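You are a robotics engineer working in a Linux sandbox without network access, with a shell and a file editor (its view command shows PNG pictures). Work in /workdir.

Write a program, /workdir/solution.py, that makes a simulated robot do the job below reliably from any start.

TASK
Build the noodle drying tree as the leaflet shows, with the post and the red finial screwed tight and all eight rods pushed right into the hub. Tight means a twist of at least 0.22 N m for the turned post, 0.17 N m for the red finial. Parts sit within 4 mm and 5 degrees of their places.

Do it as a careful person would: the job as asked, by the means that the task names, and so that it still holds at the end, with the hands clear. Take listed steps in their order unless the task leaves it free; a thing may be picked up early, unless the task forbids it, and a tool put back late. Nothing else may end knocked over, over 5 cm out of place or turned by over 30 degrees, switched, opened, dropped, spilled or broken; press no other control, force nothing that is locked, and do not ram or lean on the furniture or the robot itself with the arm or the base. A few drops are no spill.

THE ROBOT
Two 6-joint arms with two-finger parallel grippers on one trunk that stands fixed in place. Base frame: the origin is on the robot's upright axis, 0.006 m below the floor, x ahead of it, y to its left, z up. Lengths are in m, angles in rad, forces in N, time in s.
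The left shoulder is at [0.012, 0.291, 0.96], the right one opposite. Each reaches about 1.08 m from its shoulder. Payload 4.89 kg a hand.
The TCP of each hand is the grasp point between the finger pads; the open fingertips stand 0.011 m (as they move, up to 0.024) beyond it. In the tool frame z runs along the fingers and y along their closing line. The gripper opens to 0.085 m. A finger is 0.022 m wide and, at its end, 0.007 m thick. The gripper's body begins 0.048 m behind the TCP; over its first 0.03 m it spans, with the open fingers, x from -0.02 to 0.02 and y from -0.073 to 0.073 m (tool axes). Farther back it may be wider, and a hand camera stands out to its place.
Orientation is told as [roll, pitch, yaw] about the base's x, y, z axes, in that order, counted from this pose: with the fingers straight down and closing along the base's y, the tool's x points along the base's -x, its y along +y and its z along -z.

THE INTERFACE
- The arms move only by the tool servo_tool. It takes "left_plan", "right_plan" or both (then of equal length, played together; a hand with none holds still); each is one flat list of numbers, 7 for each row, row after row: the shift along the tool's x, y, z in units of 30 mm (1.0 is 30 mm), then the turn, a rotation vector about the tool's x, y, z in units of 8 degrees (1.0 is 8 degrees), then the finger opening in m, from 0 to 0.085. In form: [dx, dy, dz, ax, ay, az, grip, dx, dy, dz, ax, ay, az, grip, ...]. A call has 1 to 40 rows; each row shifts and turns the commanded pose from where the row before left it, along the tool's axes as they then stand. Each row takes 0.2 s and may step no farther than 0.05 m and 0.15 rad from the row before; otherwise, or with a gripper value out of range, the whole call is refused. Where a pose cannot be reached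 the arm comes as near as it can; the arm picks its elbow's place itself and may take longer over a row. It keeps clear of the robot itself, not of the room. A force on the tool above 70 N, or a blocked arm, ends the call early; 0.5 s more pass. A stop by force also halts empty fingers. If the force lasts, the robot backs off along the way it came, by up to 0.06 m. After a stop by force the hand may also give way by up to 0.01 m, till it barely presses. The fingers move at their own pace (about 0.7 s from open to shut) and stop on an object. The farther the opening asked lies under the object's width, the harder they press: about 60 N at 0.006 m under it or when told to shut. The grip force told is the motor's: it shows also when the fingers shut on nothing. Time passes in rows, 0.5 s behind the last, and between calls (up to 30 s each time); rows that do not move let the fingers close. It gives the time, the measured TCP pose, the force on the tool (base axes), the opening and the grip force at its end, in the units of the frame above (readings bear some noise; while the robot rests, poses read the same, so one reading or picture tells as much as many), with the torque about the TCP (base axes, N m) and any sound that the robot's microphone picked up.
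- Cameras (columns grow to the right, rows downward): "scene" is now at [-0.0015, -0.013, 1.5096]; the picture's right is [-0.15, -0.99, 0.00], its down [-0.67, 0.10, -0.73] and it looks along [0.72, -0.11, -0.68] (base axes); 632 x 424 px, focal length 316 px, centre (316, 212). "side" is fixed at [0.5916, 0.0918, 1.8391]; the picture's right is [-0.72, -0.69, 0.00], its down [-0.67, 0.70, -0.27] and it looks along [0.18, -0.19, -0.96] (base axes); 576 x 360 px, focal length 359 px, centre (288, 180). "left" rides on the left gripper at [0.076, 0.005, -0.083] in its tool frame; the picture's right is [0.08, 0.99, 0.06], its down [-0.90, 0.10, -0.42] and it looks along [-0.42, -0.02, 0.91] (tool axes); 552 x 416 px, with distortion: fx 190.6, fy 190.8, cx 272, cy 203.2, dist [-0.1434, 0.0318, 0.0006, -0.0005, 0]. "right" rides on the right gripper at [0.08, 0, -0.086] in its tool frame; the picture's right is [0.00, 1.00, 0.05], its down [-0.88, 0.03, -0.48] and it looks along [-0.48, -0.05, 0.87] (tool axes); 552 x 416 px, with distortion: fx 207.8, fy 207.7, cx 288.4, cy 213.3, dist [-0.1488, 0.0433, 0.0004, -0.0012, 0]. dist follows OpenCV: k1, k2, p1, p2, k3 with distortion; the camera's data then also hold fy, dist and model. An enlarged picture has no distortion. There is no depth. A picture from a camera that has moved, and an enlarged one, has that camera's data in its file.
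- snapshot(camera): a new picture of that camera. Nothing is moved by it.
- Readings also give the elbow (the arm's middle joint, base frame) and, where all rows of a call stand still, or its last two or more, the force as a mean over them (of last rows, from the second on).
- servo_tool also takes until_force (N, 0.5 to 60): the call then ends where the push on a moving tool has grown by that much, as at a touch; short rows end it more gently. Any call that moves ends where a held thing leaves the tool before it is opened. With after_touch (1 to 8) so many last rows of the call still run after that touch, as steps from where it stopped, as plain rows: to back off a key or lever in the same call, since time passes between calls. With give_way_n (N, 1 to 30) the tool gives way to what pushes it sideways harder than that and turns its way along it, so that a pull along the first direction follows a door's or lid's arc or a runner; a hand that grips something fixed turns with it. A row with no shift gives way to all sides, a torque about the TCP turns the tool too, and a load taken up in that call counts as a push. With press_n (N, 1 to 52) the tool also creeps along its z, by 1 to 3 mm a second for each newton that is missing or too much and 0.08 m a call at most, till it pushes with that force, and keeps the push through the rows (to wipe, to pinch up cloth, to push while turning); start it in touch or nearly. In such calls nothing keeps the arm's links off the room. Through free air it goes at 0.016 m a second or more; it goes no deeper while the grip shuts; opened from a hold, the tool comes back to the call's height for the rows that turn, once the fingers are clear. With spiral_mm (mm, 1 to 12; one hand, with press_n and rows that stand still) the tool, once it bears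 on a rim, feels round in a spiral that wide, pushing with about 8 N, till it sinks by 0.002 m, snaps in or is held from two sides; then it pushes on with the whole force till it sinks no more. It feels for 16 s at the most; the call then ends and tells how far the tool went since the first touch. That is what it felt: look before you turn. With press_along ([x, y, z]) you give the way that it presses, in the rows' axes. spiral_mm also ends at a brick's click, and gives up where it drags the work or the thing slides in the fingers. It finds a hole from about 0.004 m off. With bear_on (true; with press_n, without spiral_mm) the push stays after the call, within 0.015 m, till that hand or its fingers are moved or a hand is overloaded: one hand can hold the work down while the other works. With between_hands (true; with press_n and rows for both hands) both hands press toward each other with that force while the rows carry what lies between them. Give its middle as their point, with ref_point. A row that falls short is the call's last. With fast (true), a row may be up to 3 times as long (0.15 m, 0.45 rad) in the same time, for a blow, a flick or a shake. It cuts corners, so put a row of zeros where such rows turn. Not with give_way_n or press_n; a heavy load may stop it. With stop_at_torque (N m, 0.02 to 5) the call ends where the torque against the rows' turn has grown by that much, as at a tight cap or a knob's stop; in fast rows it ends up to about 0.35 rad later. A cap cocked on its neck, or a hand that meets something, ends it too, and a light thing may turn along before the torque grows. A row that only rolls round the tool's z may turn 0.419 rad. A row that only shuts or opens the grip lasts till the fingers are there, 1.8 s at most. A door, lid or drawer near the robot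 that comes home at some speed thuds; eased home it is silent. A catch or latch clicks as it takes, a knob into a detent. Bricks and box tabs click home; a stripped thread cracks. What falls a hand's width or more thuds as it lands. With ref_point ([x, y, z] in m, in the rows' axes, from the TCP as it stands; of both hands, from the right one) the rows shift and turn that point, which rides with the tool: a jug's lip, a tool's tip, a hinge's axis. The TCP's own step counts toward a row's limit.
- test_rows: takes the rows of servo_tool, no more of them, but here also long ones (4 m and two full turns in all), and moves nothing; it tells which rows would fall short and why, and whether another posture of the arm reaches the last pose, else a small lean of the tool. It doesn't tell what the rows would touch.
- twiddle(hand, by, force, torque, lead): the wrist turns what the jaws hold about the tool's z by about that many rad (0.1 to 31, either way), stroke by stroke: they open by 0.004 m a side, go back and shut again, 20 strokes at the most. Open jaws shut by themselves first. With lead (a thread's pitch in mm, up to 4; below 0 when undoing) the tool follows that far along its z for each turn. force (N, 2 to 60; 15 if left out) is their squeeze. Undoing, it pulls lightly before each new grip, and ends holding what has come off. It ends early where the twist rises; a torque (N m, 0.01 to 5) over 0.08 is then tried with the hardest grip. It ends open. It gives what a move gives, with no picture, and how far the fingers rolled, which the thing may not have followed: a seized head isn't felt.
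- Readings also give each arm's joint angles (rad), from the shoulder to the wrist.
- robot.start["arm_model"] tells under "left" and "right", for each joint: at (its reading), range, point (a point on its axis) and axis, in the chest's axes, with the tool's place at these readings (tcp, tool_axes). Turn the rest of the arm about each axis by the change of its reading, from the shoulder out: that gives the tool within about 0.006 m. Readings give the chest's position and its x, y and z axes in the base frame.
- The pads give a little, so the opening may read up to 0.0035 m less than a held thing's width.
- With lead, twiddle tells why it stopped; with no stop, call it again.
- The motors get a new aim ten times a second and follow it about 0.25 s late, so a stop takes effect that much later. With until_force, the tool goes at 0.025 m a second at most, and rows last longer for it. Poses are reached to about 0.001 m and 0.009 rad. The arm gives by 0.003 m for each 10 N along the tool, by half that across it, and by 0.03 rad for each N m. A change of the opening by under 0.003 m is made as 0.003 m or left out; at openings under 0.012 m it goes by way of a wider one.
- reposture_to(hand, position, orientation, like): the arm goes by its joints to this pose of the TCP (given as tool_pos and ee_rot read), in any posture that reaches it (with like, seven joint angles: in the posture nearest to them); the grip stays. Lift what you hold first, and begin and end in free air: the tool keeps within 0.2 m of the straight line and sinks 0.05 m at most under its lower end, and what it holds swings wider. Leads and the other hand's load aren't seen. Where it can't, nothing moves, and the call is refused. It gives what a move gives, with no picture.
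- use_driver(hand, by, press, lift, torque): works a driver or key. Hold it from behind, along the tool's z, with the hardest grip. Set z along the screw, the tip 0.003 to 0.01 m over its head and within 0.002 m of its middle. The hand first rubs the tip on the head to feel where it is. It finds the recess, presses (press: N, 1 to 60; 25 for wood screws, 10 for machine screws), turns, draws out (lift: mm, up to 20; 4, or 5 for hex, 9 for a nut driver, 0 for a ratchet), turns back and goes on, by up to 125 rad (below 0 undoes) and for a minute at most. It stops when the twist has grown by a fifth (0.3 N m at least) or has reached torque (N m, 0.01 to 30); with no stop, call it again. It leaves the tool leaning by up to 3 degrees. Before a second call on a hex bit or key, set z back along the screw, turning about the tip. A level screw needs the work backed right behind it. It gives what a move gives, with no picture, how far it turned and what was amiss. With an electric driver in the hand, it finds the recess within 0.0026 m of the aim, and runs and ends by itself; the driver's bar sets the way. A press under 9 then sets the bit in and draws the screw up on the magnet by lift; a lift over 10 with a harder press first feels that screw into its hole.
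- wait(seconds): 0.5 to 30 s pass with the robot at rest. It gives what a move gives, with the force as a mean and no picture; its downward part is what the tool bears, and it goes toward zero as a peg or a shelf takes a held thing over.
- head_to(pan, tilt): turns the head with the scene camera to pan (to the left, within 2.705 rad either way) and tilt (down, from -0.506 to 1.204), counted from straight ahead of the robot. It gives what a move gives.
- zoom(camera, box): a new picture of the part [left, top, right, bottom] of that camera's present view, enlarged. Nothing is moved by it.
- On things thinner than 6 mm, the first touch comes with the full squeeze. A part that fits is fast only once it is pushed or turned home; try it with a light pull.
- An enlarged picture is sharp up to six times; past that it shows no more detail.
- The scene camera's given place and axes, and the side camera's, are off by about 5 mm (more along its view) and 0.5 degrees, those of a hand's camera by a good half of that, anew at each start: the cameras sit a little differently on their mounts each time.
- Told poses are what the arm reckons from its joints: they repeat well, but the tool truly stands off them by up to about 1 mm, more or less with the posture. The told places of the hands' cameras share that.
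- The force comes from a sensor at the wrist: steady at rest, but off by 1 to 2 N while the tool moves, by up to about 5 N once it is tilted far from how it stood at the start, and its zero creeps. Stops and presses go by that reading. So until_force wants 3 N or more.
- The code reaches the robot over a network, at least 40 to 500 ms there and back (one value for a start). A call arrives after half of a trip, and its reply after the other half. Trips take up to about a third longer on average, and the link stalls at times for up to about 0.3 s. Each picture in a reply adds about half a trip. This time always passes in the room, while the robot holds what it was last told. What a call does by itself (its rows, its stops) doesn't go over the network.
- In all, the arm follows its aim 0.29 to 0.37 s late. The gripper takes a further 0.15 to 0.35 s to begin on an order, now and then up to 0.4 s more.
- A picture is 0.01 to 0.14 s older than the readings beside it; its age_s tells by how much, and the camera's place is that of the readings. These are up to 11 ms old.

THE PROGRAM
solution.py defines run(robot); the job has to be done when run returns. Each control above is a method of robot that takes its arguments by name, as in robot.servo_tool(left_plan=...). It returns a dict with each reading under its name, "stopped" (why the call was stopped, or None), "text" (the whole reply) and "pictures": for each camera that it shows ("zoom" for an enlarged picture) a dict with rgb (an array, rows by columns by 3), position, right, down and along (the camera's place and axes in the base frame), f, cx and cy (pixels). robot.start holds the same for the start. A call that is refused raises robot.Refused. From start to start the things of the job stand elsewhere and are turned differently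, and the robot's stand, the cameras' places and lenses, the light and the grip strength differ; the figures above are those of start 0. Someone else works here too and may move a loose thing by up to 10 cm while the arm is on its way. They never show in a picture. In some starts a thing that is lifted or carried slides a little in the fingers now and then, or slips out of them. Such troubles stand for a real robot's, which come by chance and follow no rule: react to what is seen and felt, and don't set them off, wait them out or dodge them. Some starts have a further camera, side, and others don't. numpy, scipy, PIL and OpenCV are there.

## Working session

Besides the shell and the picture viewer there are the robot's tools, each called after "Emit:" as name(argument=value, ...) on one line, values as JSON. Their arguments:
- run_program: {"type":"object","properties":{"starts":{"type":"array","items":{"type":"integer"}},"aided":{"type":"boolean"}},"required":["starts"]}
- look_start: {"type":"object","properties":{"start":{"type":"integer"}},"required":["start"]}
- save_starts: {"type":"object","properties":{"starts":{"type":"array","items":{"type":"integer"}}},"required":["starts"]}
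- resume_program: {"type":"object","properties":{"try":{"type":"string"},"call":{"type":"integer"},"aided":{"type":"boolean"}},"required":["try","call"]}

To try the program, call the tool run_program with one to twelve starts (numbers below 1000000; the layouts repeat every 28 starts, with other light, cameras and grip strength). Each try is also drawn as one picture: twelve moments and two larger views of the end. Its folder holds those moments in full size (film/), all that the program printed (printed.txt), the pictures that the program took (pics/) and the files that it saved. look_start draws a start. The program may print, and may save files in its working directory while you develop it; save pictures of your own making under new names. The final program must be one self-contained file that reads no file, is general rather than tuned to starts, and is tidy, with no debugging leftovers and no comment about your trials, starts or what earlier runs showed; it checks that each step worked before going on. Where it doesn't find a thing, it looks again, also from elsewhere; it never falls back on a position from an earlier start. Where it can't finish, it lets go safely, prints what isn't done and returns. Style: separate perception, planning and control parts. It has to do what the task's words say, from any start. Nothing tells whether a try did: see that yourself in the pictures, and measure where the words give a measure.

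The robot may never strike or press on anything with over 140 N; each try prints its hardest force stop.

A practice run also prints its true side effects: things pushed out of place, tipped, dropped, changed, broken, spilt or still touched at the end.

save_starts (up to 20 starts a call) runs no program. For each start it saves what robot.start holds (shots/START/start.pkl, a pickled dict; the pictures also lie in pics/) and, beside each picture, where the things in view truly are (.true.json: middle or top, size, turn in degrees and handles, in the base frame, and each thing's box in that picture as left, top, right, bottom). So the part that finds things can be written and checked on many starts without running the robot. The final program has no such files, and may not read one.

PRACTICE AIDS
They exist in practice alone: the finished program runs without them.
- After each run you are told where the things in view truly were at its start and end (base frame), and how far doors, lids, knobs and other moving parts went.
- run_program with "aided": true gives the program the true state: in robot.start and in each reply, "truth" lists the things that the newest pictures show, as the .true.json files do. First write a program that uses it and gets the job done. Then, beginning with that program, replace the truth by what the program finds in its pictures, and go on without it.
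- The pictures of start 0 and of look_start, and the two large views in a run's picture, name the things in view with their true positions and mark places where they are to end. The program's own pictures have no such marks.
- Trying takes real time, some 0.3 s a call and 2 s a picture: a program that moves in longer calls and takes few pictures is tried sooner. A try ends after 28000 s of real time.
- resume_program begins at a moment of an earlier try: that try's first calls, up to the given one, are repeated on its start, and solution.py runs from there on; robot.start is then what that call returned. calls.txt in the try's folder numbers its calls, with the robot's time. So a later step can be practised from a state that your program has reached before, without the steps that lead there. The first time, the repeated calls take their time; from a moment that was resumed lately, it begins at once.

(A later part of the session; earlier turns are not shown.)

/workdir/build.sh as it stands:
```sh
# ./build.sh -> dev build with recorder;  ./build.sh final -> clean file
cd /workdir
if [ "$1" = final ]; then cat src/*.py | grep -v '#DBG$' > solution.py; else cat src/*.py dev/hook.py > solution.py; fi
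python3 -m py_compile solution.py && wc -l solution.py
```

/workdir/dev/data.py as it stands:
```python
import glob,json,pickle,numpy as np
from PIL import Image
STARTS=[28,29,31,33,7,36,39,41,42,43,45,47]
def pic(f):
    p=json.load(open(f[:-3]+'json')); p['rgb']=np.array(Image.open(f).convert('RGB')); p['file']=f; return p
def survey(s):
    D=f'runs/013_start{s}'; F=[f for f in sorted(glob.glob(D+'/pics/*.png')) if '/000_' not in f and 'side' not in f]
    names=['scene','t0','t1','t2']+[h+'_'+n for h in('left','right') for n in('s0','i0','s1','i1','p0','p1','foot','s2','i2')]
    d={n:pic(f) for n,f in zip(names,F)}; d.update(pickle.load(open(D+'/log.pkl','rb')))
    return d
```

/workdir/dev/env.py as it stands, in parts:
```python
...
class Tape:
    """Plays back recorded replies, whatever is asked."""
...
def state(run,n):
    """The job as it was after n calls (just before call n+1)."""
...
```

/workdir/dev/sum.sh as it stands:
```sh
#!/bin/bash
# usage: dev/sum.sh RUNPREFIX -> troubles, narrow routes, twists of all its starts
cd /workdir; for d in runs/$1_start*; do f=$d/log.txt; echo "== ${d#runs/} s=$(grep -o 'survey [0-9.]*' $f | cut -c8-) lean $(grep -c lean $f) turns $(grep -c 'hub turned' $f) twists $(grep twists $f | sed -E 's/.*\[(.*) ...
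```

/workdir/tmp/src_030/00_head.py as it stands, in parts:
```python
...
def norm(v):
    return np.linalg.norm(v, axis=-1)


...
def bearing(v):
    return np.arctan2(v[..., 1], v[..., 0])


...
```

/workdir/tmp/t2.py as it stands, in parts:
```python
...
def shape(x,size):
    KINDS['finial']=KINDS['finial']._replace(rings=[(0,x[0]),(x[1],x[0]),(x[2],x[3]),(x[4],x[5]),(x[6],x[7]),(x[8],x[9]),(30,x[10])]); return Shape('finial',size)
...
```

```bash
cd /workdir && ./build.sh
```

```text
2165 solution.py
```

Emit:
run_program(starts=[101,102,103,112,113,114,115,116,117,118], aided=true)

```text
start 101: the program ran to its end; ended at 1033 s after 437 calls; force stops 0; side effects: none; picture: runs/031_start101/film.png
truly, at the start (base frame, m): marble foot middle [0.76, 0.262, 0.754], turned 16.0 degrees; eight-sided hub middle [0.95, 0.092, 0.761], turned 63.0 degrees; drying rod middle [0.777, 0.623, 0.763], turned 91.0 degrees; drying rod middle [0.778, 0.578, 0.763], turned 91.0 degrees; drying rod middle [0.779, 0.533, 0.763], turned 91.0 degrees; drying rod middle [0.779, 0.488, 0.763], turned 91.0 degrees; drying rod middle [0.714, -0.13, 0.763], turned 91.0 degrees; drying rod middle [0.73, -0.157, 0.763], turned 91.0 degrees; drying rod middle [0.731, -0.202, 0.763], turned 91.0 degrees; drying rod middle [0.731, -0.247, 0.763], turned 91.0 degrees; turned post middle [0.939, 0.272, 0.758], turned 39.0 degrees; red finial middle [0.788, 0.11, 0.754], turned -74.0 degrees; rod rest middle [0.778, 0.557, 0.752], turned -89.0 degrees; rod rest middle [0.73, -0.178, 0.752], turned -89.0 degrees; potato masher middle [0.951, 0.53, 0.873], turned -164.0 degrees; post block middle [0.933, 0.37, 0.751], turned -89.0 degrees
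truly, at the end (base frame, m): marble foot middle [0.76, 0.263, 0.754], turned 15.0 degrees; eight-sided hub middle [0.76, 0.263, 0.951], turned 128.0 degrees; drying rod middle [0.676, 0.198, 0.939], turned -51.0 degrees; drying rod middle [0.844, 0.329, 0.939], turned 128.0 degrees; drying rod middle [0.694, 0.347, 0.939], turned -142.0 degrees; drying rod middle [0.773, 0.369, 0.939], turned 174.0 degrees; drying rod middle [0.826, 0.18, 0.939], turned 37.0 degrees; drying rod middle [0.866, 0.252, 0.939], turned 84.0 degrees; drying rod middle [0.747, 0.158, 0.94], turned -7.0 degrees; drying rod middle [0.654, 0.276, 0.939], turned -96.0 degrees; turned post middle [0.76, 0.263, 0.871], turned -103.0 degrees; red finial middle [0.76, 0.263, 0.989], turned 172.0 degrees
The noodle drying tree is built.
calls 437 cpu 49 MB 374

start 102: the program ran to its end; ended at 950 s after 458 calls; force stops 0; side effects: none; picture: runs/031_start102/film.png
truly, at the start (base frame, m): marble foot middle [0.751, 0.187, 0.756], turned -160.0 degrees; eight-sided hub middle [0.89, -0.052, 0.764], turned -85.0 degrees; drying rod middle [0.826, 0.534, 0.765], turned 89.0 degrees; drying rod middle [0.825, 0.487, 0.765], turned 89.0 degrees; drying rod middle [0.825, 0.444, 0.765], turned 89.0 degrees; drying rod middle [0.824, 0.397, 0.765], turned 89.0 degrees; drying rod middle [0.744, -0.154, 0.765], turned -77.0 degrees; drying rod middle [0.754, -0.198, 0.765], turned 103.0 degrees; drying rod middle [0.764, -0.244, 0.765], turned 103.0 degrees; drying rod middle [0.774, -0.286, 0.765], turned 103.0 degrees; turned post middle [0.995, 0.292, 0.76], turned 90.0 degrees; red finial middle [0.685, -0.045, 0.756], turned -140.0 degrees; rod rest middle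 [0.825, 0.466, 0.754], turned -91.0 degrees; post block middle [0.927, 0.256, 0.753], turned -92.0 degrees; rod rest middle [0.759, -0.221, 0.754], turned -77.0 degrees
truly, at the end (base frame, m): marble foot middle [0.751, 0.188, 0.756], turned -163.0 degrees; eight-sided hub middle [0.75, 0.188, 0.953], turned -50.0 degrees; drying rod middle [0.669, 0.12, 0.941], turned -50.0 degrees; drying rod middle [0.682, 0.27, 0.941], turned -139.0 degrees; drying rod middle [0.76, 0.294, 0.941], turned 174.0 degrees; drying rod middle [0.832, 0.257, 0.941], turned 130.0 degrees; drying rod middle [0.741, 0.082, 0.941], turned -6.0 degrees; drying rod middle [0.857, 0.179, 0.941], turned 85.0 degrees; drying rod middle [0.644, 0.197, 0.942], turned -95.0 degrees; drying rod middle [0.818, 0.106, 0.941], turned 39.0 degrees; turned post middle [0.751, 0.188, 0.873], turned 51.0 degrees; red finial middle [0.751, 0.188, 0.991], turned -126.0 degrees
The noodle drying tree is built.
calls 458 cpu 53 MB 374

start 103: the program ran to its end; ended at 1049 s after 453 calls; force stops 0; side effects: none; picture: runs/031_start103/film.png
truly, at the start (base frame, m): marble foot middle [0.818, 0.103, 0.752], turned -4.0 degrees; eight-sided hub middle [0.96, -0.063, 0.759], turned -33.0 degrees; drying rod middle [0.802, 0.47, 0.761], turned 71.0 degrees; drying rod middle [0.787, 0.425, 0.761], turned 71.0 degrees; drying rod middle [0.771, 0.381, 0.761], turned 71.0 degrees; drying rod middle [0.756, 0.336, 0.761], turned 71.0 degrees; drying rod middle [0.797, -0.189, 0.761], turned 115.0 degrees; drying rod middle [0.817, -0.232, 0.761], turned 115.0 degrees; drying rod middle [0.836, -0.275, 0.761], turned 115.0 degrees; drying rod middle [0.856, -0.318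, 0.761], turned 115.0 degrees; turned post middle [0.978, 0.172, 0.756], turned -111.0 degrees; red finial middle [0.795, -0.117, 0.752], turned 119.0 degrees; rod rest middle [0.779, 0.404, 0.749], turned -109.0 degrees; post block middle [0.941, 0.295, 0.748], turned -96.0 degrees; rod rest middle [0.826, -0.253, 0.749], turned -65.0 degrees
truly, at the end (base frame, m): marble foot middle [0.818, 0.103, 0.752], turned -4.0 degrees; eight-sided hub middle [0.817, 0.103, 0.957], turned -11.0 degrees; drying rod middle [0.91, 0.166, 0.945], turned -56.0 degrees; drying rod middle [0.838, 0.213, 0.945], turned 170.0 degrees; drying rod middle [0.754, 0.195, 0.946], turned -145.0 degrees; drying rod middle [0.725, 0.041, 0.945], turned -56.0 degrees; drying rod middle [0.708, 0.124, 0.945], turned -100.0 degrees; drying rod middle [0.796, -0.006, 0.945], turned -11.0 degrees; drying rod middle [0.88, 0.011, 0.945], turned 34.0 degrees; drying rod middle [0.927, 0.083, 0.945], turned 78.0 degrees; turned post middle [0.818, 0.103, 0.874], turned -106.0 degrees; red finial middle [0.818, 0.103, 0.997], turned -37.0 degrees
The noodle drying tree is built.
calls 453 cpu 51 MB 388

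start 112: the program ran to its end; ended at 1640 s after 711 calls; force stops 0; side effects: none; picture: runs/031_start112/film.png
truly, at the start (base frame, m): marble foot middle [0.792, -0.066, 0.76], turned 105.0 degrees; eight-sided hub middle [0.978, -0.265, 0.767], turned -57.0 degrees; drying rod middle [0.921, 0.318, 0.769], turned 101.0 degrees; drying rod middle [0.929, 0.277, 0.769], turned 101.0 degrees; drying rod middle [0.937, 0.235, 0.769], turned 101.0 degrees; drying rod middle [0.944, 0.195, 0.769], turned 101.0 degrees; drying rod middle [0.779, -0.415, 0.769], turned 103.0 degrees; drying rod middle [0.789, -0.455, 0.769], turned 103.0 degrees; drying rod middle [0.796, -0.477, 0.769], turned 103.0 degrees; drying rod middle [0.808, -0.535, 0.769], turned 103.0 degrees; turned post middle [1.067, 0.089, 0.764], turned -145.0 degrees; red finial middle [0.792, -0.237, 0.76], turned -178.0 degrees; rod rest middle [0.793, -0.474, 0.758], turned -77.0 degrees
truly, at the end (base frame, m): marble foot middle [0.792, -0.066, 0.76], turned 105.0 degrees; eight-sided hub middle [0.792, -0.066, 0.94], turned -84.0 degrees; drying rod middle [0.782, 0.031, 0.93], turned -174.0 degrees; drying rod middle [0.684, -0.077, 0.926], turned -86.0 degrees; drying rod middle [0.729, -0.142, 0.929], turned -40.0 degrees; drying rod middle [0.855, 0.01, 0.929], turned 141.0 degrees; drying rod middle [0.714, -0.005, 0.929], turned -127.0 degrees; drying rod middle [0.801, -0.164, 0.93], turned 5.0 degrees; drying rod middle [0.867, -0.129, 0.93], turned 50.0 degrees; drying rod middle [0.889, -0.055, 0.93], turned 96.0 degrees; turned post middle [0.792, -0.066, 0.867], turned -98.0 degrees; red finial middle [0.792, -0.066, 0.975], turned 80.0 degrees
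Stopped because the rods do not stay in their places. Not done: checking the rods.
calls 711 cpu 87 MB 387

start 113: the program ran to its end; ended at 937 s after 440 calls; force stops 0; side effects: none; picture: runs/031_start113/film.png
truly, at the start (base frame, m): marble foot middle [0.706, 0.196, 0.755], turned 71.0 degrees; eight-sided hub middle [0.916, -0.033, 0.762], turned 154.0 degrees; drying rod middle [0.867, 0.487, 0.764], turned 121.0 degrees; drying rod middle [0.889, 0.45, 0.764], turned 121.0 degrees; drying rod middle [0.91, 0.415, 0.764], turned 121.0 degrees; drying rod middle [0.932, 0.378, 0.764], turned -59.0 degrees; drying rod middle [0.758, -0.226, 0.764], turned 78.0 degrees; drying rod middle [0.749, -0.268, 0.764], turned 78.0 degrees; drying rod middle [0.741, -0.308, 0.764], turned 78.0 degrees; drying rod middle [0.732, -0.35, 0.764], turned 78.0 degrees; turned post middle [0.957, 0.207, 0.758], turned 124.0 degrees; red finial middle [0.817, 0.015, 0.755], turned 125.0 degrees; rod rest middle [0.745, -0.288, 0.753], turned -102.0 degrees; potato masher middle [0.95, -0.221, 0.875], turned -161.0 degrees
truly, at the end (base frame, m): marble foot middle [0.705, 0.197, 0.755], turned 70.0 degrees; eight-sided hub middle [0.706, 0.197, 0.943], turned -179.0 degrees; drying rod middle [0.776, 0.27, 0.932], turned 136.0 degrees; drying rod middle [0.703, 0.299, 0.932], turned -178.0 degrees; drying rod middle [0.632, 0.268, 0.932], turned -134.0 degrees; drying rod middle [0.807, 0.199, 0.932], turned 90.0 degrees; drying rod middle [0.707, 0.096, 0.932], turned 1.0 degrees; drying rod middle [0.634, 0.125, 0.932], turned -43.0 degrees; drying rod middle [0.779, 0.127, 0.931], turned 46.0 degrees; drying rod middle [0.604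, 0.196, 0.932], turned -90.0 degrees; turned post middle [0.705, 0.197, 0.867], turned -67.0 degrees; red finial middle [0.705, 0.197, 0.979], turned -26.0 degrees
The noodle drying tree is built.
calls 440 cpu 51 MB 378

start 114: the program ran to its end; ended at 1043 s after 502 calls; force stops 0; side effects: none; picture: runs/031_start114/film.png
truly, at the start (base frame, m): marble foot middle [0.757, 0.001, 0.755], turned 163.0 degrees; eight-sided hub middle [0.988, -0.148, 0.761], turned -156.0 degrees; drying rod middle [0.93, 0.425, 0.763], turned 49.0 degrees; drying rod middle [0.903, 0.394, 0.763], turned 49.0 degrees; drying rod middle [0.876, 0.363, 0.763], turned 49.0 degrees; drying rod middle [0.849, 0.332, 0.763], turned 49.0 degrees; drying rod middle [0.848, -0.34, 0.763], turned 126.0 degrees; drying rod middle [0.872, -0.373, 0.763], turned 126.0 degrees; drying rod middle [0.895, -0.405, 0.763], turned 126.0 degrees; drying rod middle [0.92, -0.44, 0.763], turned 126.0 degrees; turned post middle [1.02, 0.07, 0.758], turned 64.0 degrees; red finial middle [0.784, -0.178, 0.755], turned 27.0 degrees; chilli sauce bottle middle [0.632, -0.384, 0.826], turned 68.0 degrees; rod rest middle [0.89, 0.379, 0.753], turned -131.0 degrees
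truly, at the end (base frame, m): marble foot middle [0.757, 0.0, 0.755], turned 162.0 degrees; eight-sided hub middle [0.757, 0.0, 0.934], turned -174.0 degrees; drying rod middle [0.832, -0.061, 0.924], turned 50.0 degrees; drying rod middle [0.854, 0.01, 0.924], turned 97.0 degrees; drying rod middle [0.661, -0.009, 0.924], turned 95.0 degrees; drying rod middle [0.819, 0.075, 0.923], turned -40.0 degrees; drying rod middle [0.682, 0.061, 0.923], turned 51.0 degrees; drying rod middle [0.748, 0.097, 0.923], turned 5.0 degrees; drying rod middle [0.695, -0.075, 0.923], turned 141.0 degrees; drying rod middle [0.766, -0.097, 0.923], turned 5.0 degrees; turned post middle [0.757, 0.0, 0.861], turned -172.0 degrees; red finial middle [0.757, 0.0, 0.969], turned 22.0 degrees; chilli sauce bottle middle [0.632, -0.384, 0.826], turned 68.0 degrees
The noodle drying tree is built.
calls 502 cpu 44 MB 384

start 115: the program ran to its end; ended at 1516 s after 731 calls; force stops 0; side effects: none; picture: runs/031_start115/film.png
truly, at the start (base frame, m): marble foot middle [0.828, 0.031, 0.752], turned -110.0 degrees; eight-sided hub middle [0.882, -0.15, 0.759], turned -89.0 degrees; drying rod middle [0.768, 0.38, 0.761], turned 119.0 degrees; drying rod middle [0.789, 0.342, 0.761], turned 119.0 degrees; drying rod middle [0.81, 0.304, 0.761], turned 119.0 degrees; drying rod middle [0.831, 0.266, 0.761], turned -61.0 degrees; drying rod middle [0.712, -0.25, 0.761], turned 106.0 degrees; drying rod middle [0.724, -0.291, 0.761], turned 106.0 degrees; drying rod middle [0.736, -0.333, 0.761], turned 106.0 degrees; drying rod middle [0.748, -0.375, 0.761], turned 106.0 degrees; turned post middle [1.038, 0.276, 0.756], turned 123.0 degrees; red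 finial middle [0.795, -0.179, 0.752], turned 19.0 degrees; rod rest middle [0.73, -0.311, 0.749], turned -74.0 degrees; rod rest middle [0.799, 0.324, 0.749], turned -61.0 degrees
truly, at the end (base frame, m): marble foot middle [0.828, 0.031, 0.752], turned -112.0 degrees; eight-sided hub middle [0.828, 0.031, 0.942], turned -151.0 degrees; drying rod middle [0.855, 0.13, 0.93], turned 165.0 degrees; drying rod middle [0.769, 0.128, 0.928], turned -147.0 degrees; drying rod middle [0.736, -0.019, 0.93], turned -61.0 degrees; drying rod middle [0.918, 0.08, 0.93], turned 119.0 degrees; drying rod middle [0.729, 0.06, 0.93], turned -106.0 degrees; drying rod middle [0.798, -0.068, 0.93], turned -16.0 degrees; drying rod middle [0.878, -0.059, 0.93], turned 30.0 degrees; drying rod middle [0.927, 0.003, 0.93], turned 74.0 degrees; turned post middle [0.828, 0.031, 0.865], turned 39.0 degrees; red finial middle [0.828, 0.031, 0.978], turned -117.0 degrees
Stopped because the rods do not stay in their places. Not done: checking the rods.
calls 731 cpu 92 MB 370

start 116: the program ran to its end; ended at 1009 s after 476 calls; force stops 0; side effects: none; picture: runs/031_start116/film.png
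truly, at the start (base frame, m): marble foot middle [0.723, 0.13, 0.762], turned 128.0 degrees; eight-sided hub middle [0.973, -0.061, 0.768], turned -86.0 degrees; drying rod middle [0.783, 0.43, 0.77], turned 109.0 degrees; drying rod middle [0.796, 0.391, 0.77], turned 109.0 degrees; drying rod middle [0.81, 0.352, 0.77], turned 109.0 degrees; drying rod middle [0.824, 0.313, 0.77], turned 109.0 degrees; drying rod middle [0.838, -0.241, 0.77], turned 71.0 degrees; drying rod middle [0.824, -0.28, 0.77], turned 71.0 degrees; drying rod middle [0.811, -0.319, 0.77], turned 71.0 degrees; drying rod middle [0.798, -0.358, 0.77], turned 71.0 degrees; turned post middle [0.96, 0.206, 0.765], turned -99.0 degrees; red finial middle [0.719, -0.071, 0.762], turned 20.0 degrees; potato masher middle [0.636, 0.515, 0.882], turned -72.0 degrees; rod rest middle [0.803, 0.373, 0.759], turned -71.0 degrees; rod rest middle [0.818, -0.299, 0.759], turned -109.0 degrees; post block middle [0.891, 0.177, 0.759], turned -77.0 degrees
truly, at the end (base frame, m): marble foot middle [0.72, 0.129, 0.762], turned 127.0 degrees; eight-sided hub middle [0.72, 0.128, 0.942], turned -94.0 degrees; drying rod middle [0.794, 0.193, 0.931], turned 131.0 degrees; drying rod middle [0.818, 0.122, 0.931], turned -95.0 degrees; drying rod middle [0.784, 0.054, 0.931], turned -141.0 degrees; drying rod middle [0.714, 0.031, 0.931], turned 176.0 degrees; drying rod middle [0.647, 0.064, 0.931], turned -48.0 degrees; drying rod middle [0.726, 0.227, 0.931], turned 178.0 degrees; drying rod middle [0.656, 0.202, 0.931], turned -139.0 degrees; drying rod middle [0.623, 0.135, 0.931], turned -94.0 degrees; turned post middle [0.72, 0.129, 0.869], turned -34.0 degrees; red finial middle [0.72, 0.129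, 0.976], turned 128.0 degrees; potato masher middle [0.636, 0.515, 0.882], turned -72.0 degrees
The noodle drying tree is built.
calls 476 cpu 59 MB 378

start 117: the program ran to its end; ended at 991 s after 438 calls; force stops 0; side effects: none; picture: runs/031_start117/film.png
truly, at the start (base frame, m): marble foot middle [0.803, 0.069, 0.756], turned 174.0 degrees; eight-sided hub middle [0.956, -0.112, 0.762], turned 140.0 degrees; drying rod middle [0.985, 0.423, 0.764], turned 60.0 degrees; drying rod middle [0.965, 0.388, 0.764], turned 60.0 degrees; drying rod middle [0.945, 0.354, 0.764], turned 60.0 degrees; drying rod middle [0.924, 0.317, 0.764], turned 60.0 degrees; drying rod middle [0.938, -0.252, 0.764], turned -78.0 degrees; drying rod middle [0.946, -0.292, 0.764], turned 102.0 degrees; drying rod middle [0.954, -0.33, 0.764], turned 102.0 degrees; drying rod middle [0.963, -0.372, 0.764], turned 102.0 degrees; turned post middle [1.028, 0.1, 0.759], turned 45.0 degrees; red finial middle [0.837, -0.125, 0.756], turned -67.0 degrees; post block middle [0.947, 0.142, 0.779], turned -87.0 degrees
truly, at the end (base frame, m): marble foot middle [0.805, 0.068, 0.756], turned 173.0 degrees; eight-sided hub middle [0.804, 0.068, 0.934], turned 148.0 degrees; drying rod middle [0.899, 0.088, 0.924], turned 103.0 degrees; drying rod middle [0.856, 0.15, 0.924], turned 148.0 degrees; drying rod middle [0.71, 0.046, 0.924], turned -77.0 degrees; drying rod middle [0.752, -0.014, 0.924], turned -32.0 degrees; drying rod middle [0.722, 0.119, 0.924], turned 58.0 degrees; drying rod middle [0.826, -0.027, 0.924], turned 13.0 degrees; drying rod middle [0.782, 0.162, 0.924], turned -167.0 degrees; drying rod middle [0.887, 0.018, 0.924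], turned 59.0 degrees; turned post middle [0.805, 0.068, 0.862], turned 134.0 degrees; red finial middle [0.805, 0.068, 0.969], turned -30.0 degrees
The noodle drying tree is built.
calls 438 cpu 49 MB 383

start 118: the program ran to its end; ended at 978 s after 458 calls; force stops 0; side effects: none; picture: runs/031_start118/film.png
truly, at the start (base frame, m): marble foot middle [0.674, 0.004, 0.747], turned -158.0 degrees; eight-sided hub middle [0.903, -0.089, 0.754], turned -175.0 degrees; drying rod middle [0.838, 0.359, 0.756], turned 100.0 degrees; drying rod middle [0.846, 0.316, 0.756], turned 100.0 degrees; drying rod middle [0.853, 0.275, 0.756], turned 100.0 degrees; drying rod middle [0.861, 0.23, 0.756], turned 100.0 degrees; drying rod middle [0.654, -0.31, 0.756], turned 112.0 degrees; drying rod middle [0.67, -0.35, 0.756], turned 112.0 degrees; drying rod middle [0.686, -0.389, 0.756], turned 112.0 degrees; drying rod middle [0.702, -0.429, 0.756], turned 112.0 degrees; turned post middle [0.954, 0.038, 0.76], turned -105.0 degrees; red finial middle [0.719, -0.18, 0.747], turned -11.0 degrees; rod rest middle [0.678, -0.369, 0.745], turned -68.0 degrees; tonic water can middle [0.881, -0.342, 0.79], turned 138.0 degrees; rod rest middle [0.849, 0.296, 0.745], turned -80.0 degrees; post block middle [0.897, 0.121, 0.744], turned -47.0 degrees
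truly, at the end (base frame, m): marble foot middle [0.674, 0.004, 0.747], turned -158.0 degrees; eight-sided hub middle [0.674, 0.004, 0.938], turned -175.0 degrees; drying rod middle [0.777, 0.014, 0.927], turned 96.0 degrees; drying rod middle [0.741, 0.085, 0.927], turned 141.0 degrees; drying rod middle [0.664, 0.108, 0.927], turned -175.0 degrees; drying rod middle [0.571, -0.005, 0.927], turned -84.0 degrees; drying rod middle [0.594, 0.07, 0.927], turned -129.0 degrees; drying rod middle [0.753, -0.062, 0.927], turned 51.0 degrees; drying rod middle [0.684, -0.099, 0.927], turned 5.0 degrees; drying rod middle [0.608, -0.076, 0.928], turned -39.0 degrees; turned post middle [0.674, 0.004, 0.861], turned 105.0 degrees; red finial middle [0.674, 0.004, 0.975], turned -92.0 degrees
The noodle drying tree is built.
calls 458 cpu 59 MB 382
```

```bash
cd /workdir && dev/sum.sh 031 2>/dev/null | cut -c1-160 | head -40; for s in 112 115; do echo == $s; awk '/checking the rods/{p=1} p' runs/031_start$s/log.txt | cut -c1-170 | head -44; done
```

```text
== 031_start101 s=1.021 lean 0 turns 0 twists 39(0.3 0.31 0.51) 25(0.18 0.17 0.38) 
== 031_start102 s=1.023 lean 1 turns 0 twists 30(0.28 0.28 0.62) 18(0.2 0.21 0.44) 
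== 031_start103 s=1.071 lean 0 turns 0 twists 37(0.37 0.38 0.54) 20(0.13 0.16 0.41) 
== 031_start112 s=0.9361 lean 1 turns 0 twists 31(0.21 0.23 0.46) 20(0.16 0.17 0.38) 
[670] TROUBLE the rods do not stay in their places
[670] TROUBLE the rods do not stay in their places
[681] TROUBLE the rods do not stay in their places
[681] TROUBLE the rods do not stay in their places
[681] TROUBLE the rods do not stay in their places
[691] TROUBLE the rods do not stay in their places
[691] TROUBLE the rods do not stay in their places
[691] TROUBLE the rods do not stay in their places
== 031_start113 s=0.975 lean 0 turns 0 twists 22(0.15 0.22 0.48) 33(0.22 0.23 0.38) 
[49] TROUBLE the fingers met something beside the post
== 031_start114 s=0.9299 lean 0 turns 0 twists 34(0.27 0.36 0.71) 53(0.2 0.32 0.46) 
== 031_start115 s=0.9878 lean 4 turns 0 twists 22(0.29 0.29 0.49) 16(0.19 0.25 0.39) 
[415] TROUBLE the rod did not go in
[690] TROUBLE the rods do not stay in their places
[690] TROUBLE the rods do not stay in their places
[701] TROUBLE the rods do not stay in their places
[701] TROUBLE the rods do not stay in their places
[701] TROUBLE the rods do not stay in their places
[711] TROUBLE the rods do not stay in their places
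[711] TROUBLE the rods do not stay in their places
== 031_start116 s=0.9372 lean 0 turns 0 twists 33(0.3 0.31 0.51) 28(0.21 0.31 0.55) 
== 031_start117 s=0.9281 lean 0 turns 0 twists 27(0.27 0.37 0.75) 33(0.27 0.29 0.78) 
[46] TROUBLE the post is not where it was
== 031_start118 s=0.9961 lean 0 turns 0 twists 32(0.27 0.37 0.57) 23(0.16 0.2 0.48) 
== 112
[409] ===== checking the rods 987.6
[420] inspect [0.954 0.961 0.995 0.933 0.923 0.956] [ 0.792 -0.066  0.76 ]
[420] seat rod 0.7593 [-1.3 -0.2 13.1]
[420] offsets 0.0/-0.0 -0.0/-0.0 -0.0/0.0 -3.4/8.1 2.8/0.4 -0.2/12.9 -2.4/1.3 3.3/5.4 -0.1/1.4 -1.0/0.7 1.0/0.5
[420] true up [-0.7 -3.4  8.1] left 1.266 [ 0.01  -0.     0.067] [ 0.033 -0.027 -0.999]
[422] tree [0.956 1.    0.985 0.896] [ 0.439 -0.555  0.482]
[424] reach left [ 0.317 -0.711  0.482] [ 0.171 -0.274  0.318] None
[425] closed -0.0004333 44.7 [-2.6 -0.4 -0.2]
[426] push [ 0.   0.3 14.2] [-2.6  0.1 -1. ] True
[427] push [ 0.   0.2 14.1] [-2.5  0.1 -0.7] True
[430] true up [0.1 2.8 0.4] right 1.493 [ 0.01  -0.     0.067] [-0.003  0.032 -0.999]
[433] tree [0.9 nan 1.  1. ] [ 0.662 -0.388  0.08 ]
[435] reach right [ 1.7 -0.3  0.1] [-0.744 -0.519 -0.191] None
[438] guided 0.001167 0
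[440] true up [-1.2 -0.2 12.9] left 1.108 [ 0.01  -0.     0.067] [ 0.046  0.004 -0.999]
[443] tree [0.974 0.985 0.938 0.801] [-0.799  0.468  0.376]
[445] reach left [-0.771  0.173  0.376] [0.234 0.167 0.043] None
[446] closed -0.0004333 44.4 [-1.4 -0.1 -0.1]
[447] push [ 0.2 -0.3 14.8] [-3.4  0.1  0.2] True
[450] true up [ 0.3 -2.4  1.3] left 1.465 [ 0.01  -0.     0.067] [ 0.003 -0.031 -0.999]
[452] tree [0.96  0.951 0.863 0.928] [-0.137 -0.262 -0.606]
[454] reach left [ 0.487 -0.205 -0.606] [-0.422 -0.137  0.018] None
[457] guided 0.001167 0
[459] true up [-0.2  3.3  5.4] right 1.344 [ 0.01  -0.     0.067] [ 0.023  0.028 -0.999]
[462] tree [0.939 0.988 0.945 0.955] [0.633 0.156 0.436]
[464] reach right [ 1.9 -0.9  0.4] [ 0.158 -0.581  0.44 ] None
[465] closed -0.0004333 44.1 [ 0.9  0.7 -0.1]
[466] push [ 0.1  0.2 14.3] [ 0.9  0.9 -0.6] True
[467] push [ 0.2  0.2 14.1] [ 0.4  0.6 -0.7] True
[481] inspect [0.967 0.967 1.    0.95  0.932 0.947] [ 0.793 -0.066  0.761]
[481] seat rod 0.6728 [-0.6  0.6 12.2]
[481] offsets 0.0/-0.0 0.0/0.0 -0.1/-0.1 -3.3/7.6 0.8/0.4 0.3/12.6 -0.9/1.4 3.0/4.4 0.1/1.7 -1.3/0.7 0.9/0.7
[481] true up [-0.6 -3.3  7.6] left 1.284 [ 0.01  -0.     0.067] [ 0.033 -0.027 -0.999]
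[483] tree [0.975 1.    0.929 0.882] [1.188 0.012 0.132]
[485] reach left [ 0.986 -0.252  0.132] [-0.355 -0.367 -0.23 ] None
[486] closed -0.0004333 44.7 [-1.7 -0.7 -0.7]
[487] push [ 0.1 -0.1 14.7] [-2.4 -0.4 -0.1] True
[490] true up [-1.4  0.3 12.6] left 1.123 [ 0.01  -0.     0.067] [ 0.049  0.005 -0.999]
[492] tree [0.987 0.95  0.926 0.728] [-0.06  -0.427  0.021]
[494] reach left [ 0.1 -1.8  0. ] [ 0.133 -0.481  0.468] None
[495] closed -0.0004333 44 [-1.2  0.  -0.8]
[496] push [ 0.1 -0.  14.9] [-2.7 -0.6 -0.5] True
[499] true up [-0.1  3.   4.4] right 1.378 [ 0.01  -0.     0.067] [ 0.022  0.027 -0.999]
[502] tree [0.714 0.792 0.978 0.99 ] [ 0.282 -0.191 -0.452]
== 115
[428] ===== checking the rods 936.5
[439] inspect [0.946 0.932 0.986 0.883 0.915 0.983] [0.829 0.032 0.751]
[439] offsets -0.0/0.0 -0.1/-0.0 0.0/0.0 0.6/-0.1 2.1/1.5 -4.7/13.2 -2.0/9.6 0.1/0.2 1.5/1.1 0.8/2.7 -0.9/0.5
[439] true up [0.1 2.1 1.5] left 1.238 [ 0.01  -0.     0.071] [ 0.027  0.016 -1.   ]
[441] tree [0.887 0.981 0.826 0.88 ] [ 0.174 -0.19   0.724]
[443] reach left [ 0.286 -0.38   0.724] [-0.919 -0.322 -0.322] None
[446] guided 0.001346 0.1
[448] true up [-2.3 -4.7 13.2] left 1.112 [ 0.01 -0.    0.07] [-0.042  0.056 -0.998]
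[450] tree [0.956 0.977 0.978 0.604] [-0.766 -0.473 -0.319]
[452] reach left [ 0.073  0.076 -0.319] [ 0.299  0.131 -0.844] None
[453] closed -0.000654 53.5 [0.1 0.3 0.9]
[454] push [-0.1  0.5 14.3] [-0.8  1.3  0.9] True
[455] push [-0.   0.9 14.2] [-0.9  1.7  0.8] True
[458] true up [-1.  -2.   9.6] left 1.099 [ 0.01  -0.     0.071] [-0.012 -0.045 -0.999]
[460] tree [0.969 0.932 0.886 0.448] [-0.264  0.697  0.597]
[462] reach left [0.981 0.391 0.597] [-0.366  1.241 -0.048] None
[463] closed -0.000654 53.6 [0.3 0.4 0.6]
[464] push [ 0.1 -0.4 14.6] [0.7 1.  0.5] True
[467] true up [0.1 1.5 1.1] right 1.25 [ 0.01  -0.     0.071] [ 0.009  0.032 -0.999]
[470] tree [0.94  0.915 0.953 0.979] [ 0.557 -0.963 -0.698]
[472] reach right [ 1.3 -1.2 -0.7] [-0.71  -0.143  0.05 ] None
[475] guided 0.001346 0
[477] true up [0.5 0.8 2.7] left 1.198 [ 0.01  -0.     0.072] [ 0.153 -0.042 -0.987]
[480] tree [0.995 0.951 0.977 0.766] [0.651 0.149 0.438]
[482] reach left [ 0.608 -0.01   0.438] [ 0.105  0.101 -0.343] None
[483] closed -0.000654 54.1 [1.  0.1 0.6]
[484] push [-0.  -0.2 13.4] [0.  0.6 1. ] True
[485] push [ 0.4 -0.4 12.7] [-0.3  0.3  0.3] True
[486] push [ 0.1 -0.3 12.7] [0.  0.2 0.5] True
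[500] inspect [0.946 0.937 0.991 0.923 0.923 0.967] [0.83  0.031 0.752]
[500] offsets -0.1/-0.0 -0.1/0.0 -0.1/-0.1 1.0/0.5 0.6/1.5 -4.6/13.0 -1.7/9.3 -1.6/0.3 0.7/1.1 0.6/0.6 -1.7/0.7
[500] true up [-2.2 -4.6 13. ] left 1.112 [ 0.01 -0.    0.07] [-0.041  0.056 -0.998]
[502] tree [ 1. nan  1.  1.] [-0.166  0.112 -0.784]
[504] reach left [ 0.674  0.655 -0.784] [ 0.409 -0.182  0.66 ] None
[505] closed -0.000654 54.1 [0.2 0.8 0.8]
[506] push [ 0.1  0.2 14.8] [-0.2  1.1  0.8] True
[509] true up [-0.9 -1.7  9.3] left 1.099 [ 0.01  -0.     0.071] [-0.012 -0.044 -0.999]
[511] tree [0.957 0.985 0.847 0.428] [-0.222  0.133  0.755]
[513] reach left [ 0.494 -0.047  0.755] [-0.35   0.844  0.1  ] None
[514] closed -0.000654 53.4 [0.2 0.5 0.4]
[515] push [ 0.3 -0.5 14. ] [0.4 0.8 0.6] True
[516] push [ 0.2 -0.4 13.9] [0.5 1.2 0.9] True
[519] true up [ 0.  -1.6  0.3] left 2.538 [ 0.008 -0.     0.065] [ 0.3   -0.499 -0.813]
[521] tree [0.7 0.9 nan 1. ] [ 1.217 -0.277  0.471]
```

```bash
cd /workdir && cat dev/seat.py; cat > tmp/hist.py <<'EOF'
import sys; sys.path.insert(0,'dev')
from env import *
for run in sys.argv[1:]:
    t=Tape(run); j=state(run,100); s=j.bench.foot.shape.size; last=None; print(run,s)
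    for i,(name,kw,r) in enumerate(t.calls):
        T=r.get('truth') or []
        hub=[x for x in T if 'hub' in x['name']]
        if not hub: continue
        h=np.array(list(hub[0].values())[1]); turn=[v for k,v in hub[0].items() if 'turn' in k][0]
        rods=[np.array(list(x.values())[1])-h for x in T if x['name']=='drying rod']
        row={}
        for p in rods:
            if abs(p[2]+.011)<.012 and norm(p[:2])<.1035*s+.022:
                a=(np.degrees(bearing(p))-turn)%360; k=int(round(a/45))%8
                row[k]='%4.1f/%4.1f'%((norm(p[:2])-.1035*s)*1000,(p[2]+.009*s)*1000)
        if row and row!=last: print(i+1,round(r.get('clock',0)),kw.get('camera','')[:1],round(turn),' '.join(row.get(k,'    .    ') for k in range(8)))
        last=row
EOF
python3 tmp/hist.py 031_start112 | head -50
```

```text
# true offsets (out, aside, up in mm) of the rods from their ideal places at the last picture
import sys,pickle,re,numpy as np
A=[]
for run in sys.argv[1:]:
    st,C=pickle.load(open(f'runs/{run}/record.pkl','rb')); L=open(f'runs/{run}/log.txt').read(); s=pickle.load(open(f'runs/{run}/states.pkl','rb'))[-1]['parts'][0][1]
    T=[x for n,kw,x in C if n in('zoom','snapshot')][-1]['truth']; h=[t for t in T if 'hub' in t['name']][0]; row=[]
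    for t in T:
        d=(np.array(t['centre'])-h['centre'])*1000
        if t['name']=='drying rod':
            a=(np.degrees(np.arctan2(d[1],d[0]))-h['yaw']+22.5)%45-22.5; e=[np.hypot(*d[:2])-103.5*s,np.radians(a)*103.5*s,d[2]+9*s]
            row.append('%.1f,%.1f,%.1f(%d)'%(*e,t['tilt']-90)); A.append(e)
    print(run[4:],'%.2f'%s,*row)
A=np.array(A); print(A.mean(0).round(2),A.std(0).round(2),np.sort(np.linalg.norm(A,axis=1))[-6:].round(1))
031_start112 0.9361097426905886Traceback (most recent call last):
  File "/workdir/tmp/hist.py", line 9, in <module>
    h=np.array(list(hub[0].values())[1]); turn=[v for k,v in hub[0].items() if 'turn' in k][0]
                                               ~~~~~~~~~~~~~~~~~~~~~~~~~~~~~~~~~~~~~~~~~~~~^^^
IndexError: list index out of range
```

```bash
cd /workdir && python3 - <<'EOF'
import sys; sys.path.insert(0,'dev')
from env import *
t=Tape('031_start112')
for n in (425,426,427,446,447,448):
    print(n,t.calls[n-1][2]['text'][:330].replace('\n',' '),'\n')
EOF
awk '/pushing rod 1/{p=1} /checking/{p=0} p' runs/031_start112/log.txt | grep -E "push|=====|lean" | cut -c1-100
```

```text
425 clock: 1025.5 left_tool_pos: [0.655, 0.0395, 0.9348] left_ee_rot: [-0.003, -0.043, -0.646] left_ft_force: [-2.6, -0.4, -0.2] left_mean force: [-1.81, -0.41, -0.42] left_moment: [-0.03, -0.36, -0.03] left_opening: 0.0108 left_finger_force: 44.7 left_joint angles: [0.372, 0.546, 0.0, 1.419, 2.005, 1.555, -0.274] left_elbow: [0.263 

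426 clock: 1027.1 left_tool_pos: [0.6558, 0.0392, 0.9348] left_ee_rot: [-0.004, -0.042, -0.646] left_ft_force: [-2.6, 0.1, -1.0] left_moment: [0.02, -0.19, -0.05] left_opening: 0.0108 left_finger_force: 44.5 left_joint angles: [0.372, 0.55, 0.0, 1.414, 2.004, 1.555, -0.274] left_elbow: [0.264, 0.3331, 1.3231] right_tool_pos: [0.4599 

427 clock: 1028.5 left_tool_pos: [0.6558, 0.0391, 0.9348] left_ee_rot: [-0.004, -0.042, -0.646] left_ft_force: [-2.5, 0.1, -0.7] left_moment: [0.04, -0.19, -0.02] left_opening: 0.0108 left_finger_force: 44.8 left_joint angles: [0.374, 0.55, 0.0, 1.414, 2.002, 1.555, -0.274] left_elbow: [0.264, 0.3329, 1.3218] right_tool_pos: [0.4599 

446 clock: 1071.1 left_tool_pos: [0.6148, -0.0828, 0.9348] left_ee_rot: [-0.004, -0.044, 0.094] left_ft_force: [-1.4, -0.1, -0.1] left_mean force: [-1.64, -0.06, 0.0] left_moment: [0.0, -0.22, 0.0] left_opening: 0.0108 left_finger_force: 44.4 left_joint angles: [0.564, 0.651, 0.0, 1.246, 1.934, 1.593, 0.656] left_elbow: [0.2741, 0.2 

447 clock: 1072.6 left_tool_pos: [0.615, -0.0831, 0.935] left_ee_rot: [-0.004, -0.042, 0.094] left_ft_force: [-3.4, 0.1, 0.2] left_moment: [-0.03, -0.23, 0.0] left_opening: 0.0108 left_finger_force: 45.2 left_joint angles: [0.564, 0.651, 0.0, 1.243, 1.93, 1.593, 0.658] left_elbow: [0.2738, 0.276, 1.2981] right_tool_pos: [0.4602, -0. 

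448 clock: 1073.8 left_tool_pos: [0.6151, -0.0834, 0.9344] left_ee_rot: [-0.003, -0.046, 0.096] left_ft_force: [-5.6, 0.0, 1.1] left_moment: [0.03, -0.38, 0.05] left_opening: 0.0108 left_finger_force: 44.8 left_joint angles: [0.565, 0.653, 0.0, 1.244, 1.936, 1.595, 0.66] left_elbow: [0.2738, 0.276, 1.2981] right_tool_pos: [0.4601, - 

[248] ===== pushing rod 1 in 628.6
[264] push [ 0.204 -0.381 -0.08 ] [-1.7  0.7 -0.5] True
[265] push [ 0.303 -0.391 -0.08 ] [-1.8  1.6 -1. ] True
[268] ===== pushing rod 2 in 673.6
[284] push [0.28  0.246 0.634] [-0.1  1.3 -0.6] True
[285] push [0.375 0.163 0.569] [ 0.   1.5 -1.1] True
[288] ===== pushing rod 3 in 719.7
[304] push [0.184 0.129 0.606] [-3.4 -0.1 -2.5] True
[305] push [ 0.086 -0.071  0.622] [-2.7 -0.3 -1.7] True
[308] ===== pushing rod 4 in 768.6
[323] push [ 0.547 -0.046  0.306] [-1.6 -1.3 -0.8] True
[324] push [0.326 0.219 0.28 ] [-1.8 -1.2 -1. ] True
[327] ===== pushing rod 5 in 814.2
[342] push [ 0.69  -0.447 -0.544] [-0.7  0.  -0.9] True
[343] push [ 0.69  -0.447 -0.544] [-1.2 -0.4 -1.3] True
[346] ===== pushing rod 6 in 857.1
[362] push [-0.205 -0.287  0.417] [ 1.4 -0.7 -0.3] True
[363] push [-0.095 -0.384  0.326] [ 1.  -1.1 -0.2] True
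[366] ===== pushing rod 7 in 903
[381] push [-0.008  0.09   0.826] [ 1.9 -0.5 -0.9] True
[382] push [-0.217  0.218  0.813] [ 2.4 -0.7 -1.2] True
[385] ===== pushing rod 8 in 941.8
[400] push [ 1.3  0.7 20.9] [ 1.3 -1.  -0.7] True
[401] push [ 1.3  0.8 20.7] [ 1.5 -1.2 -1.4] True
[402] lean 0.06472 [-0.   0.4  1.6]
[405] push [ 0.985  1.103 -0.557] [ 3.2 -0.7 -1.8] True
[406] push [ 0.885  1.095 -0.656] [ 3.8 -0.3 -2.3] True
```

```bash
cd /workdir && sed -i "s/turn=\[v for k,v in hub\[0\].items() if 'turn' in k\]\[0\]/turn=hub[0]['yaw']/" tmp/hist.py && cp tmp/hist.py dev/hist.py && python3 dev/hist.py 031_start112 | awk 'NR==1 || NR%3==0' | head -30;  python3 dev/hist.py 031_start115 | awk 'NR==1 || NR%3==0' | head -30
```

```text
031_start112 0.9361097426905886
266 670  -85     .         .         .         .      0.4/ 0.4     .         .         .    
285 715  -85     .         .         .         .      1.4/-1.6  0.3/ 0.4     .         .    
304 762  -86     .         .         .         .      0.4/-2.6  0.2/-2.6  0.4/ 0.4     .    
307 767  -85     .         .         .         .      0.4/-2.6  0.3/-2.6  0.5/-2.6     .    
326 813  -85     .         .         .         .      0.4/-2.6  0.2/-2.6  0.4/-2.6  0.4/-1.6
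344 854  -85     .         .         .      0.4/ 0.4  1.4/-2.6  0.9/-2.6  0.4/-2.6  0.4/-1.6
363 898  -85  0.4/ 0.4     .         .      0.3/-1.6  1.4/-2.6  0.9/-1.6  0.4/-1.6 -0.2/-1.6
382 937  -85  0.5/-2.6  0.3/ 0.4     .      0.2/-1.6  0.4/-1.6  0.9/-1.6  0.4/-2.6  0.4/-2.6
400 970  -85  0.5/-2.6  0.4/-1.6 21.5/-0.6  0.2/-2.6  0.4/-1.6  0.9/-1.6  0.4/-1.6  1.2/-1.6
403 975  -85  0.6/-2.6 -0.2/-2.6 21.5/-0.6  0.2/-2.6  0.5/-1.6  0.3/-1.6  0.4/-1.6  0.6/-1.6
406 983  -85  0.2/-2.6  0.9/-1.6 -0.6/ 0.4  1.1/-2.6  0.7/-1.6  8.5/-3.6 14.6/-6.6  5.8/-2.6
426 1027  -85  1.4/-2.6  1.7/-1.6  0.5/-1.6  1.7/-2.6  0.6/-1.6  7.1/-3.6 13.7/-6.6  5.8/-2.6
438 1052  -85  0.5/-1.6  1.7/-1.6  0.6/-1.6  1.1/-2.6  0.6/-1.6  7.1/-3.6 13.7/-6.6  5.8/-2.6
448 1074  -85  0.4/-1.6  0.3/-1.6 -0.4/-1.6  0.4/-1.6  0.9/-1.6  7.3/-3.6 13.7/-6.6  5.8/-2.6
457 1093  -85  0.5/-1.6  1.1/-1.6  0.6/-1.6  1.1/-2.6  0.5/-1.6  6.5/-3.6 12.7/-5.6  5.2/-2.6
468 1116  -85  0.5/-1.6  1.1/-1.6  0.6/-1.6  1.8/-2.6  1.6/-1.6  7.1/-3.6 12.6/-5.6  3.8/-2.6
487 1158  -85  0.5/-1.6  1.1/-1.6  0.6/-1.6  1.1/-2.6  0.6/-1.6  6.5/-3.6 12.7/-5.6  4.5/-2.6
495 1173  -84  0.5/-1.6  1.1/-1.6  0.6/-1.6  1.8/-2.6  0.6/-1.6  6.5/-3.6 12.7/-5.6  4.5/-2.6
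498 1178  -84  0.5/-1.6  1.1/-1.6  0.7/-1.6  1.8/-2.6  0.6/-1.6  6.5/-3.6 12.7/-5.6  4.5/-2.6
508 1202  -84  0.5/-2.6  1.1/-1.6  0.7/-1.6  1.8/-1.6  0.6/-1.6  6.5/-3.6 12.7/-6.6  1.7/-2.6
511 1206  -85  0.5/-1.6  1.1/-1.6  0.7/-1.6  1.8/-2.6  1.6/-1.6  7.1/-3.6 12.6/-5.6  0.9/-2.6
531 1250  -85  1.4/-1.6  0.9/-1.6  0.6/-1.6  1.1/-2.6  0.6/-1.6  6.5/-2.6 13.6/-5.6  2.4/-1.6
540 1267  -85  1.4/-1.6  0.3/-2.6  0.6/-1.6  0.4/-2.6  0.7/-1.6  6.5/-2.6 13.7/-5.6  2.4/-2.6
550 1290  -85  1.5/-1.6  1.1/-1.6  0.6/-1.6  1.1/-2.6  0.6/-1.6  5.7/-2.6 12.7/-5.6  1.8/-1.6
571 1336  -84  0.5/-1.6  1.1/-1.6  0.7/-1.6  1.2/-2.6  0.6/-2.6  5.1/-2.6 12.7/-5.6  1.8/-2.6
579 1353  -84  0.5/-1.6  1.1/-1.6 -0.3/-1.6  1.2/-2.6  0.7/-1.6  5.9/-2.6 13.7/-5.6  2.5/-2.6
598 1397  -84  0.6/-1.6  1.8/-1.6  0.7/-1.6  1.2/-2.6  0.7/-1.6  5.1/-2.6 12.8/-5.6  1.8/-2.6
601 1402  -84  1.5/-1.6  1.1/-1.6  0.7/-1.6  1.8/-2.6  0.6/-1.6  4.3/-2.6 12.7/-5.6  1.8/-2.6
609 1416  -84  0.4/-1.6  0.3/-2.6  0.6/-1.6  1.2/-2.6  0.7/-1.6  5.1/-2.6 13.7/-5.6  2.5/-2.6
031_start115 0.9878346420018759
251 589  -151     .         .         .         .         .      0.6/ 0.9     .         .    
272 628  -150     .         .         .         .         .      0.4/-3.1 -0.2/-3.1     .    
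291 665  -150     .         .         .         .         .      0.1/-3.1  0.3/-3.1     .    
296 672  -150     .         .         .         .         .      0.4/-3.1 -0.2/-3.1     .    
300 680  -149     .         .         .         .         .      0.8/-3.1 -0.0/-3.1  5.7/-2.1
303 685  -150     .         .         .         .         .      1.1/-3.1  0.3/-3.1  0.4/-2.1
323 731  -149  0.8/-1.1     .         .         .         .      1.3/-3.1  0.5/-3.1  1.3/-3.1
342 772  -149 -0.0/-3.1  1.8/-1.1     .         .         .      1.6/-2.1  0.8/-3.1  0.6/-3.1
345 776  -149  0.5/-3.1  0.6/-1.1     .         .         .      1.3/-2.1  0.5/-3.1  0.4/-3.1
363 815  -148  0.2/-2.1 -0.1/-2.1  1.0/-0.1     .         .      1.9/-2.1  1.5/-2.1  0.8/-2.1
385 865  -147  1.5/-3.1  1.1/-3.1  0.7/-2.1     .      0.4/ 0.9 10.7/-5.1 13.8/-6.1  2.1/-3.1
388 869  -148  1.9/-3.1  1.6/-3.1  0.2/-2.1     .      0.7/-3.1  9.9/-5.1 13.4/-6.1  2.3/-3.1
408 904  -148  1.3/-3.1  1.6/-3.1  1.3/-1.1     .      1.3/-2.1  9.6/-4.1 12.3/-7.1  1.6/-4.1
411 910  -150  0.7/-3.1  0.4/-3.1  0.3/-2.1 10.8/-1.1  1.2/-3.1 10.3/-5.1 13.2/-6.1  1.6/-3.1
414 914  -150  1.2/-3.1  0.1/-3.1  0.8/-2.1 11.5/-1.1  1.7/-3.1 11.0/-5.1 12.9/-6.1  1.3/-3.1
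425 932  -150  1.2/-3.1  1.3/-3.1  0.8/-2.1  1.1/-1.1  1.2/-3.1 10.1/-5.1 12.9/-6.1  2.3/-3.1
444 970  -150  0.8/-3.1  1.3/-3.1  1.3/-2.1  0.8/-3.1  1.2/-3.1 10.1/-5.1 12.9/-6.1  2.3/-3.1
454 989  -150  0.8/-3.1  1.3/-3.1  0.5/-2.1  0.6/-3.1  0.3/-3.1 10.1/-5.1 12.9/-6.1  2.3/-3.1
463 1003  -150  1.7/-3.1  1.3/-3.1  0.5/-3.1  0.6/-3.1  0.3/-3.1 10.3/-5.1 12.9/-6.1  2.3/-3.1
466 1007  -150  1.7/-3.1  1.6/-3.1  0.5/-3.1  0.8/-3.1  0.3/-3.1 10.1/-5.1 12.9/-6.1  2.6/-3.1
484 1045  -150  1.2/-3.1  1.3/-3.1  0.5/-3.1  0.6/-3.1  0.3/-3.1 10.1/-5.1 13.7/-6.1  1.3/-3.1
487 1048  -150  0.8/-3.1  1.3/-3.1  1.0/-3.1  0.6/-3.1  1.2/-3.1 10.1/-5.1 12.9/-6.1  0.4/-3.1
506 1086  -150  1.2/-3.1  1.3/-3.1  0.5/-3.1  0.8/-3.1  1.2/-3.1 10.3/-5.1 12.3/-6.1  0.4/-3.1
514 1104  -150  1.2/-3.1  1.3/-3.1  0.5/-3.1  0.8/-3.1  1.2/-3.1 10.3/-4.1 12.3/-6.1  0.4/-3.1
517 1108  -151  2.1/-3.1  1.6/-3.1  0.8/-3.1  0.1/-3.1  0.7/-3.1  8.4/-4.1 13.2/-6.1  0.6/-3.1
535 1150  -150  1.2/-3.1  1.6/-3.1  1.2/-2.1  0.1/-3.1  0.7/-3.1  9.3/-4.1 13.2/-6.1  0.6/-3.1
555 1191  -151  1.6/-3.1  1.9/-3.1  1.2/-3.1  0.6/-3.1  0.2/-3.1  8.4/-4.1 13.2/-6.1  0.6/-3.1
564 1206  -151  1.6/-3.1  1.9/-3.1  1.2/-3.1  0.6/-3.1  0.2/-3.1  8.6/-4.1 12.3/-6.1  0.6/-3.1
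586 1248  -151  1.6/-3.1  1.9/-3.1  1.2/-3.1  0.4/-3.1  0.2/-3.1  8.4/-4.1 12.3/-6.1  0.6/-3.1
```

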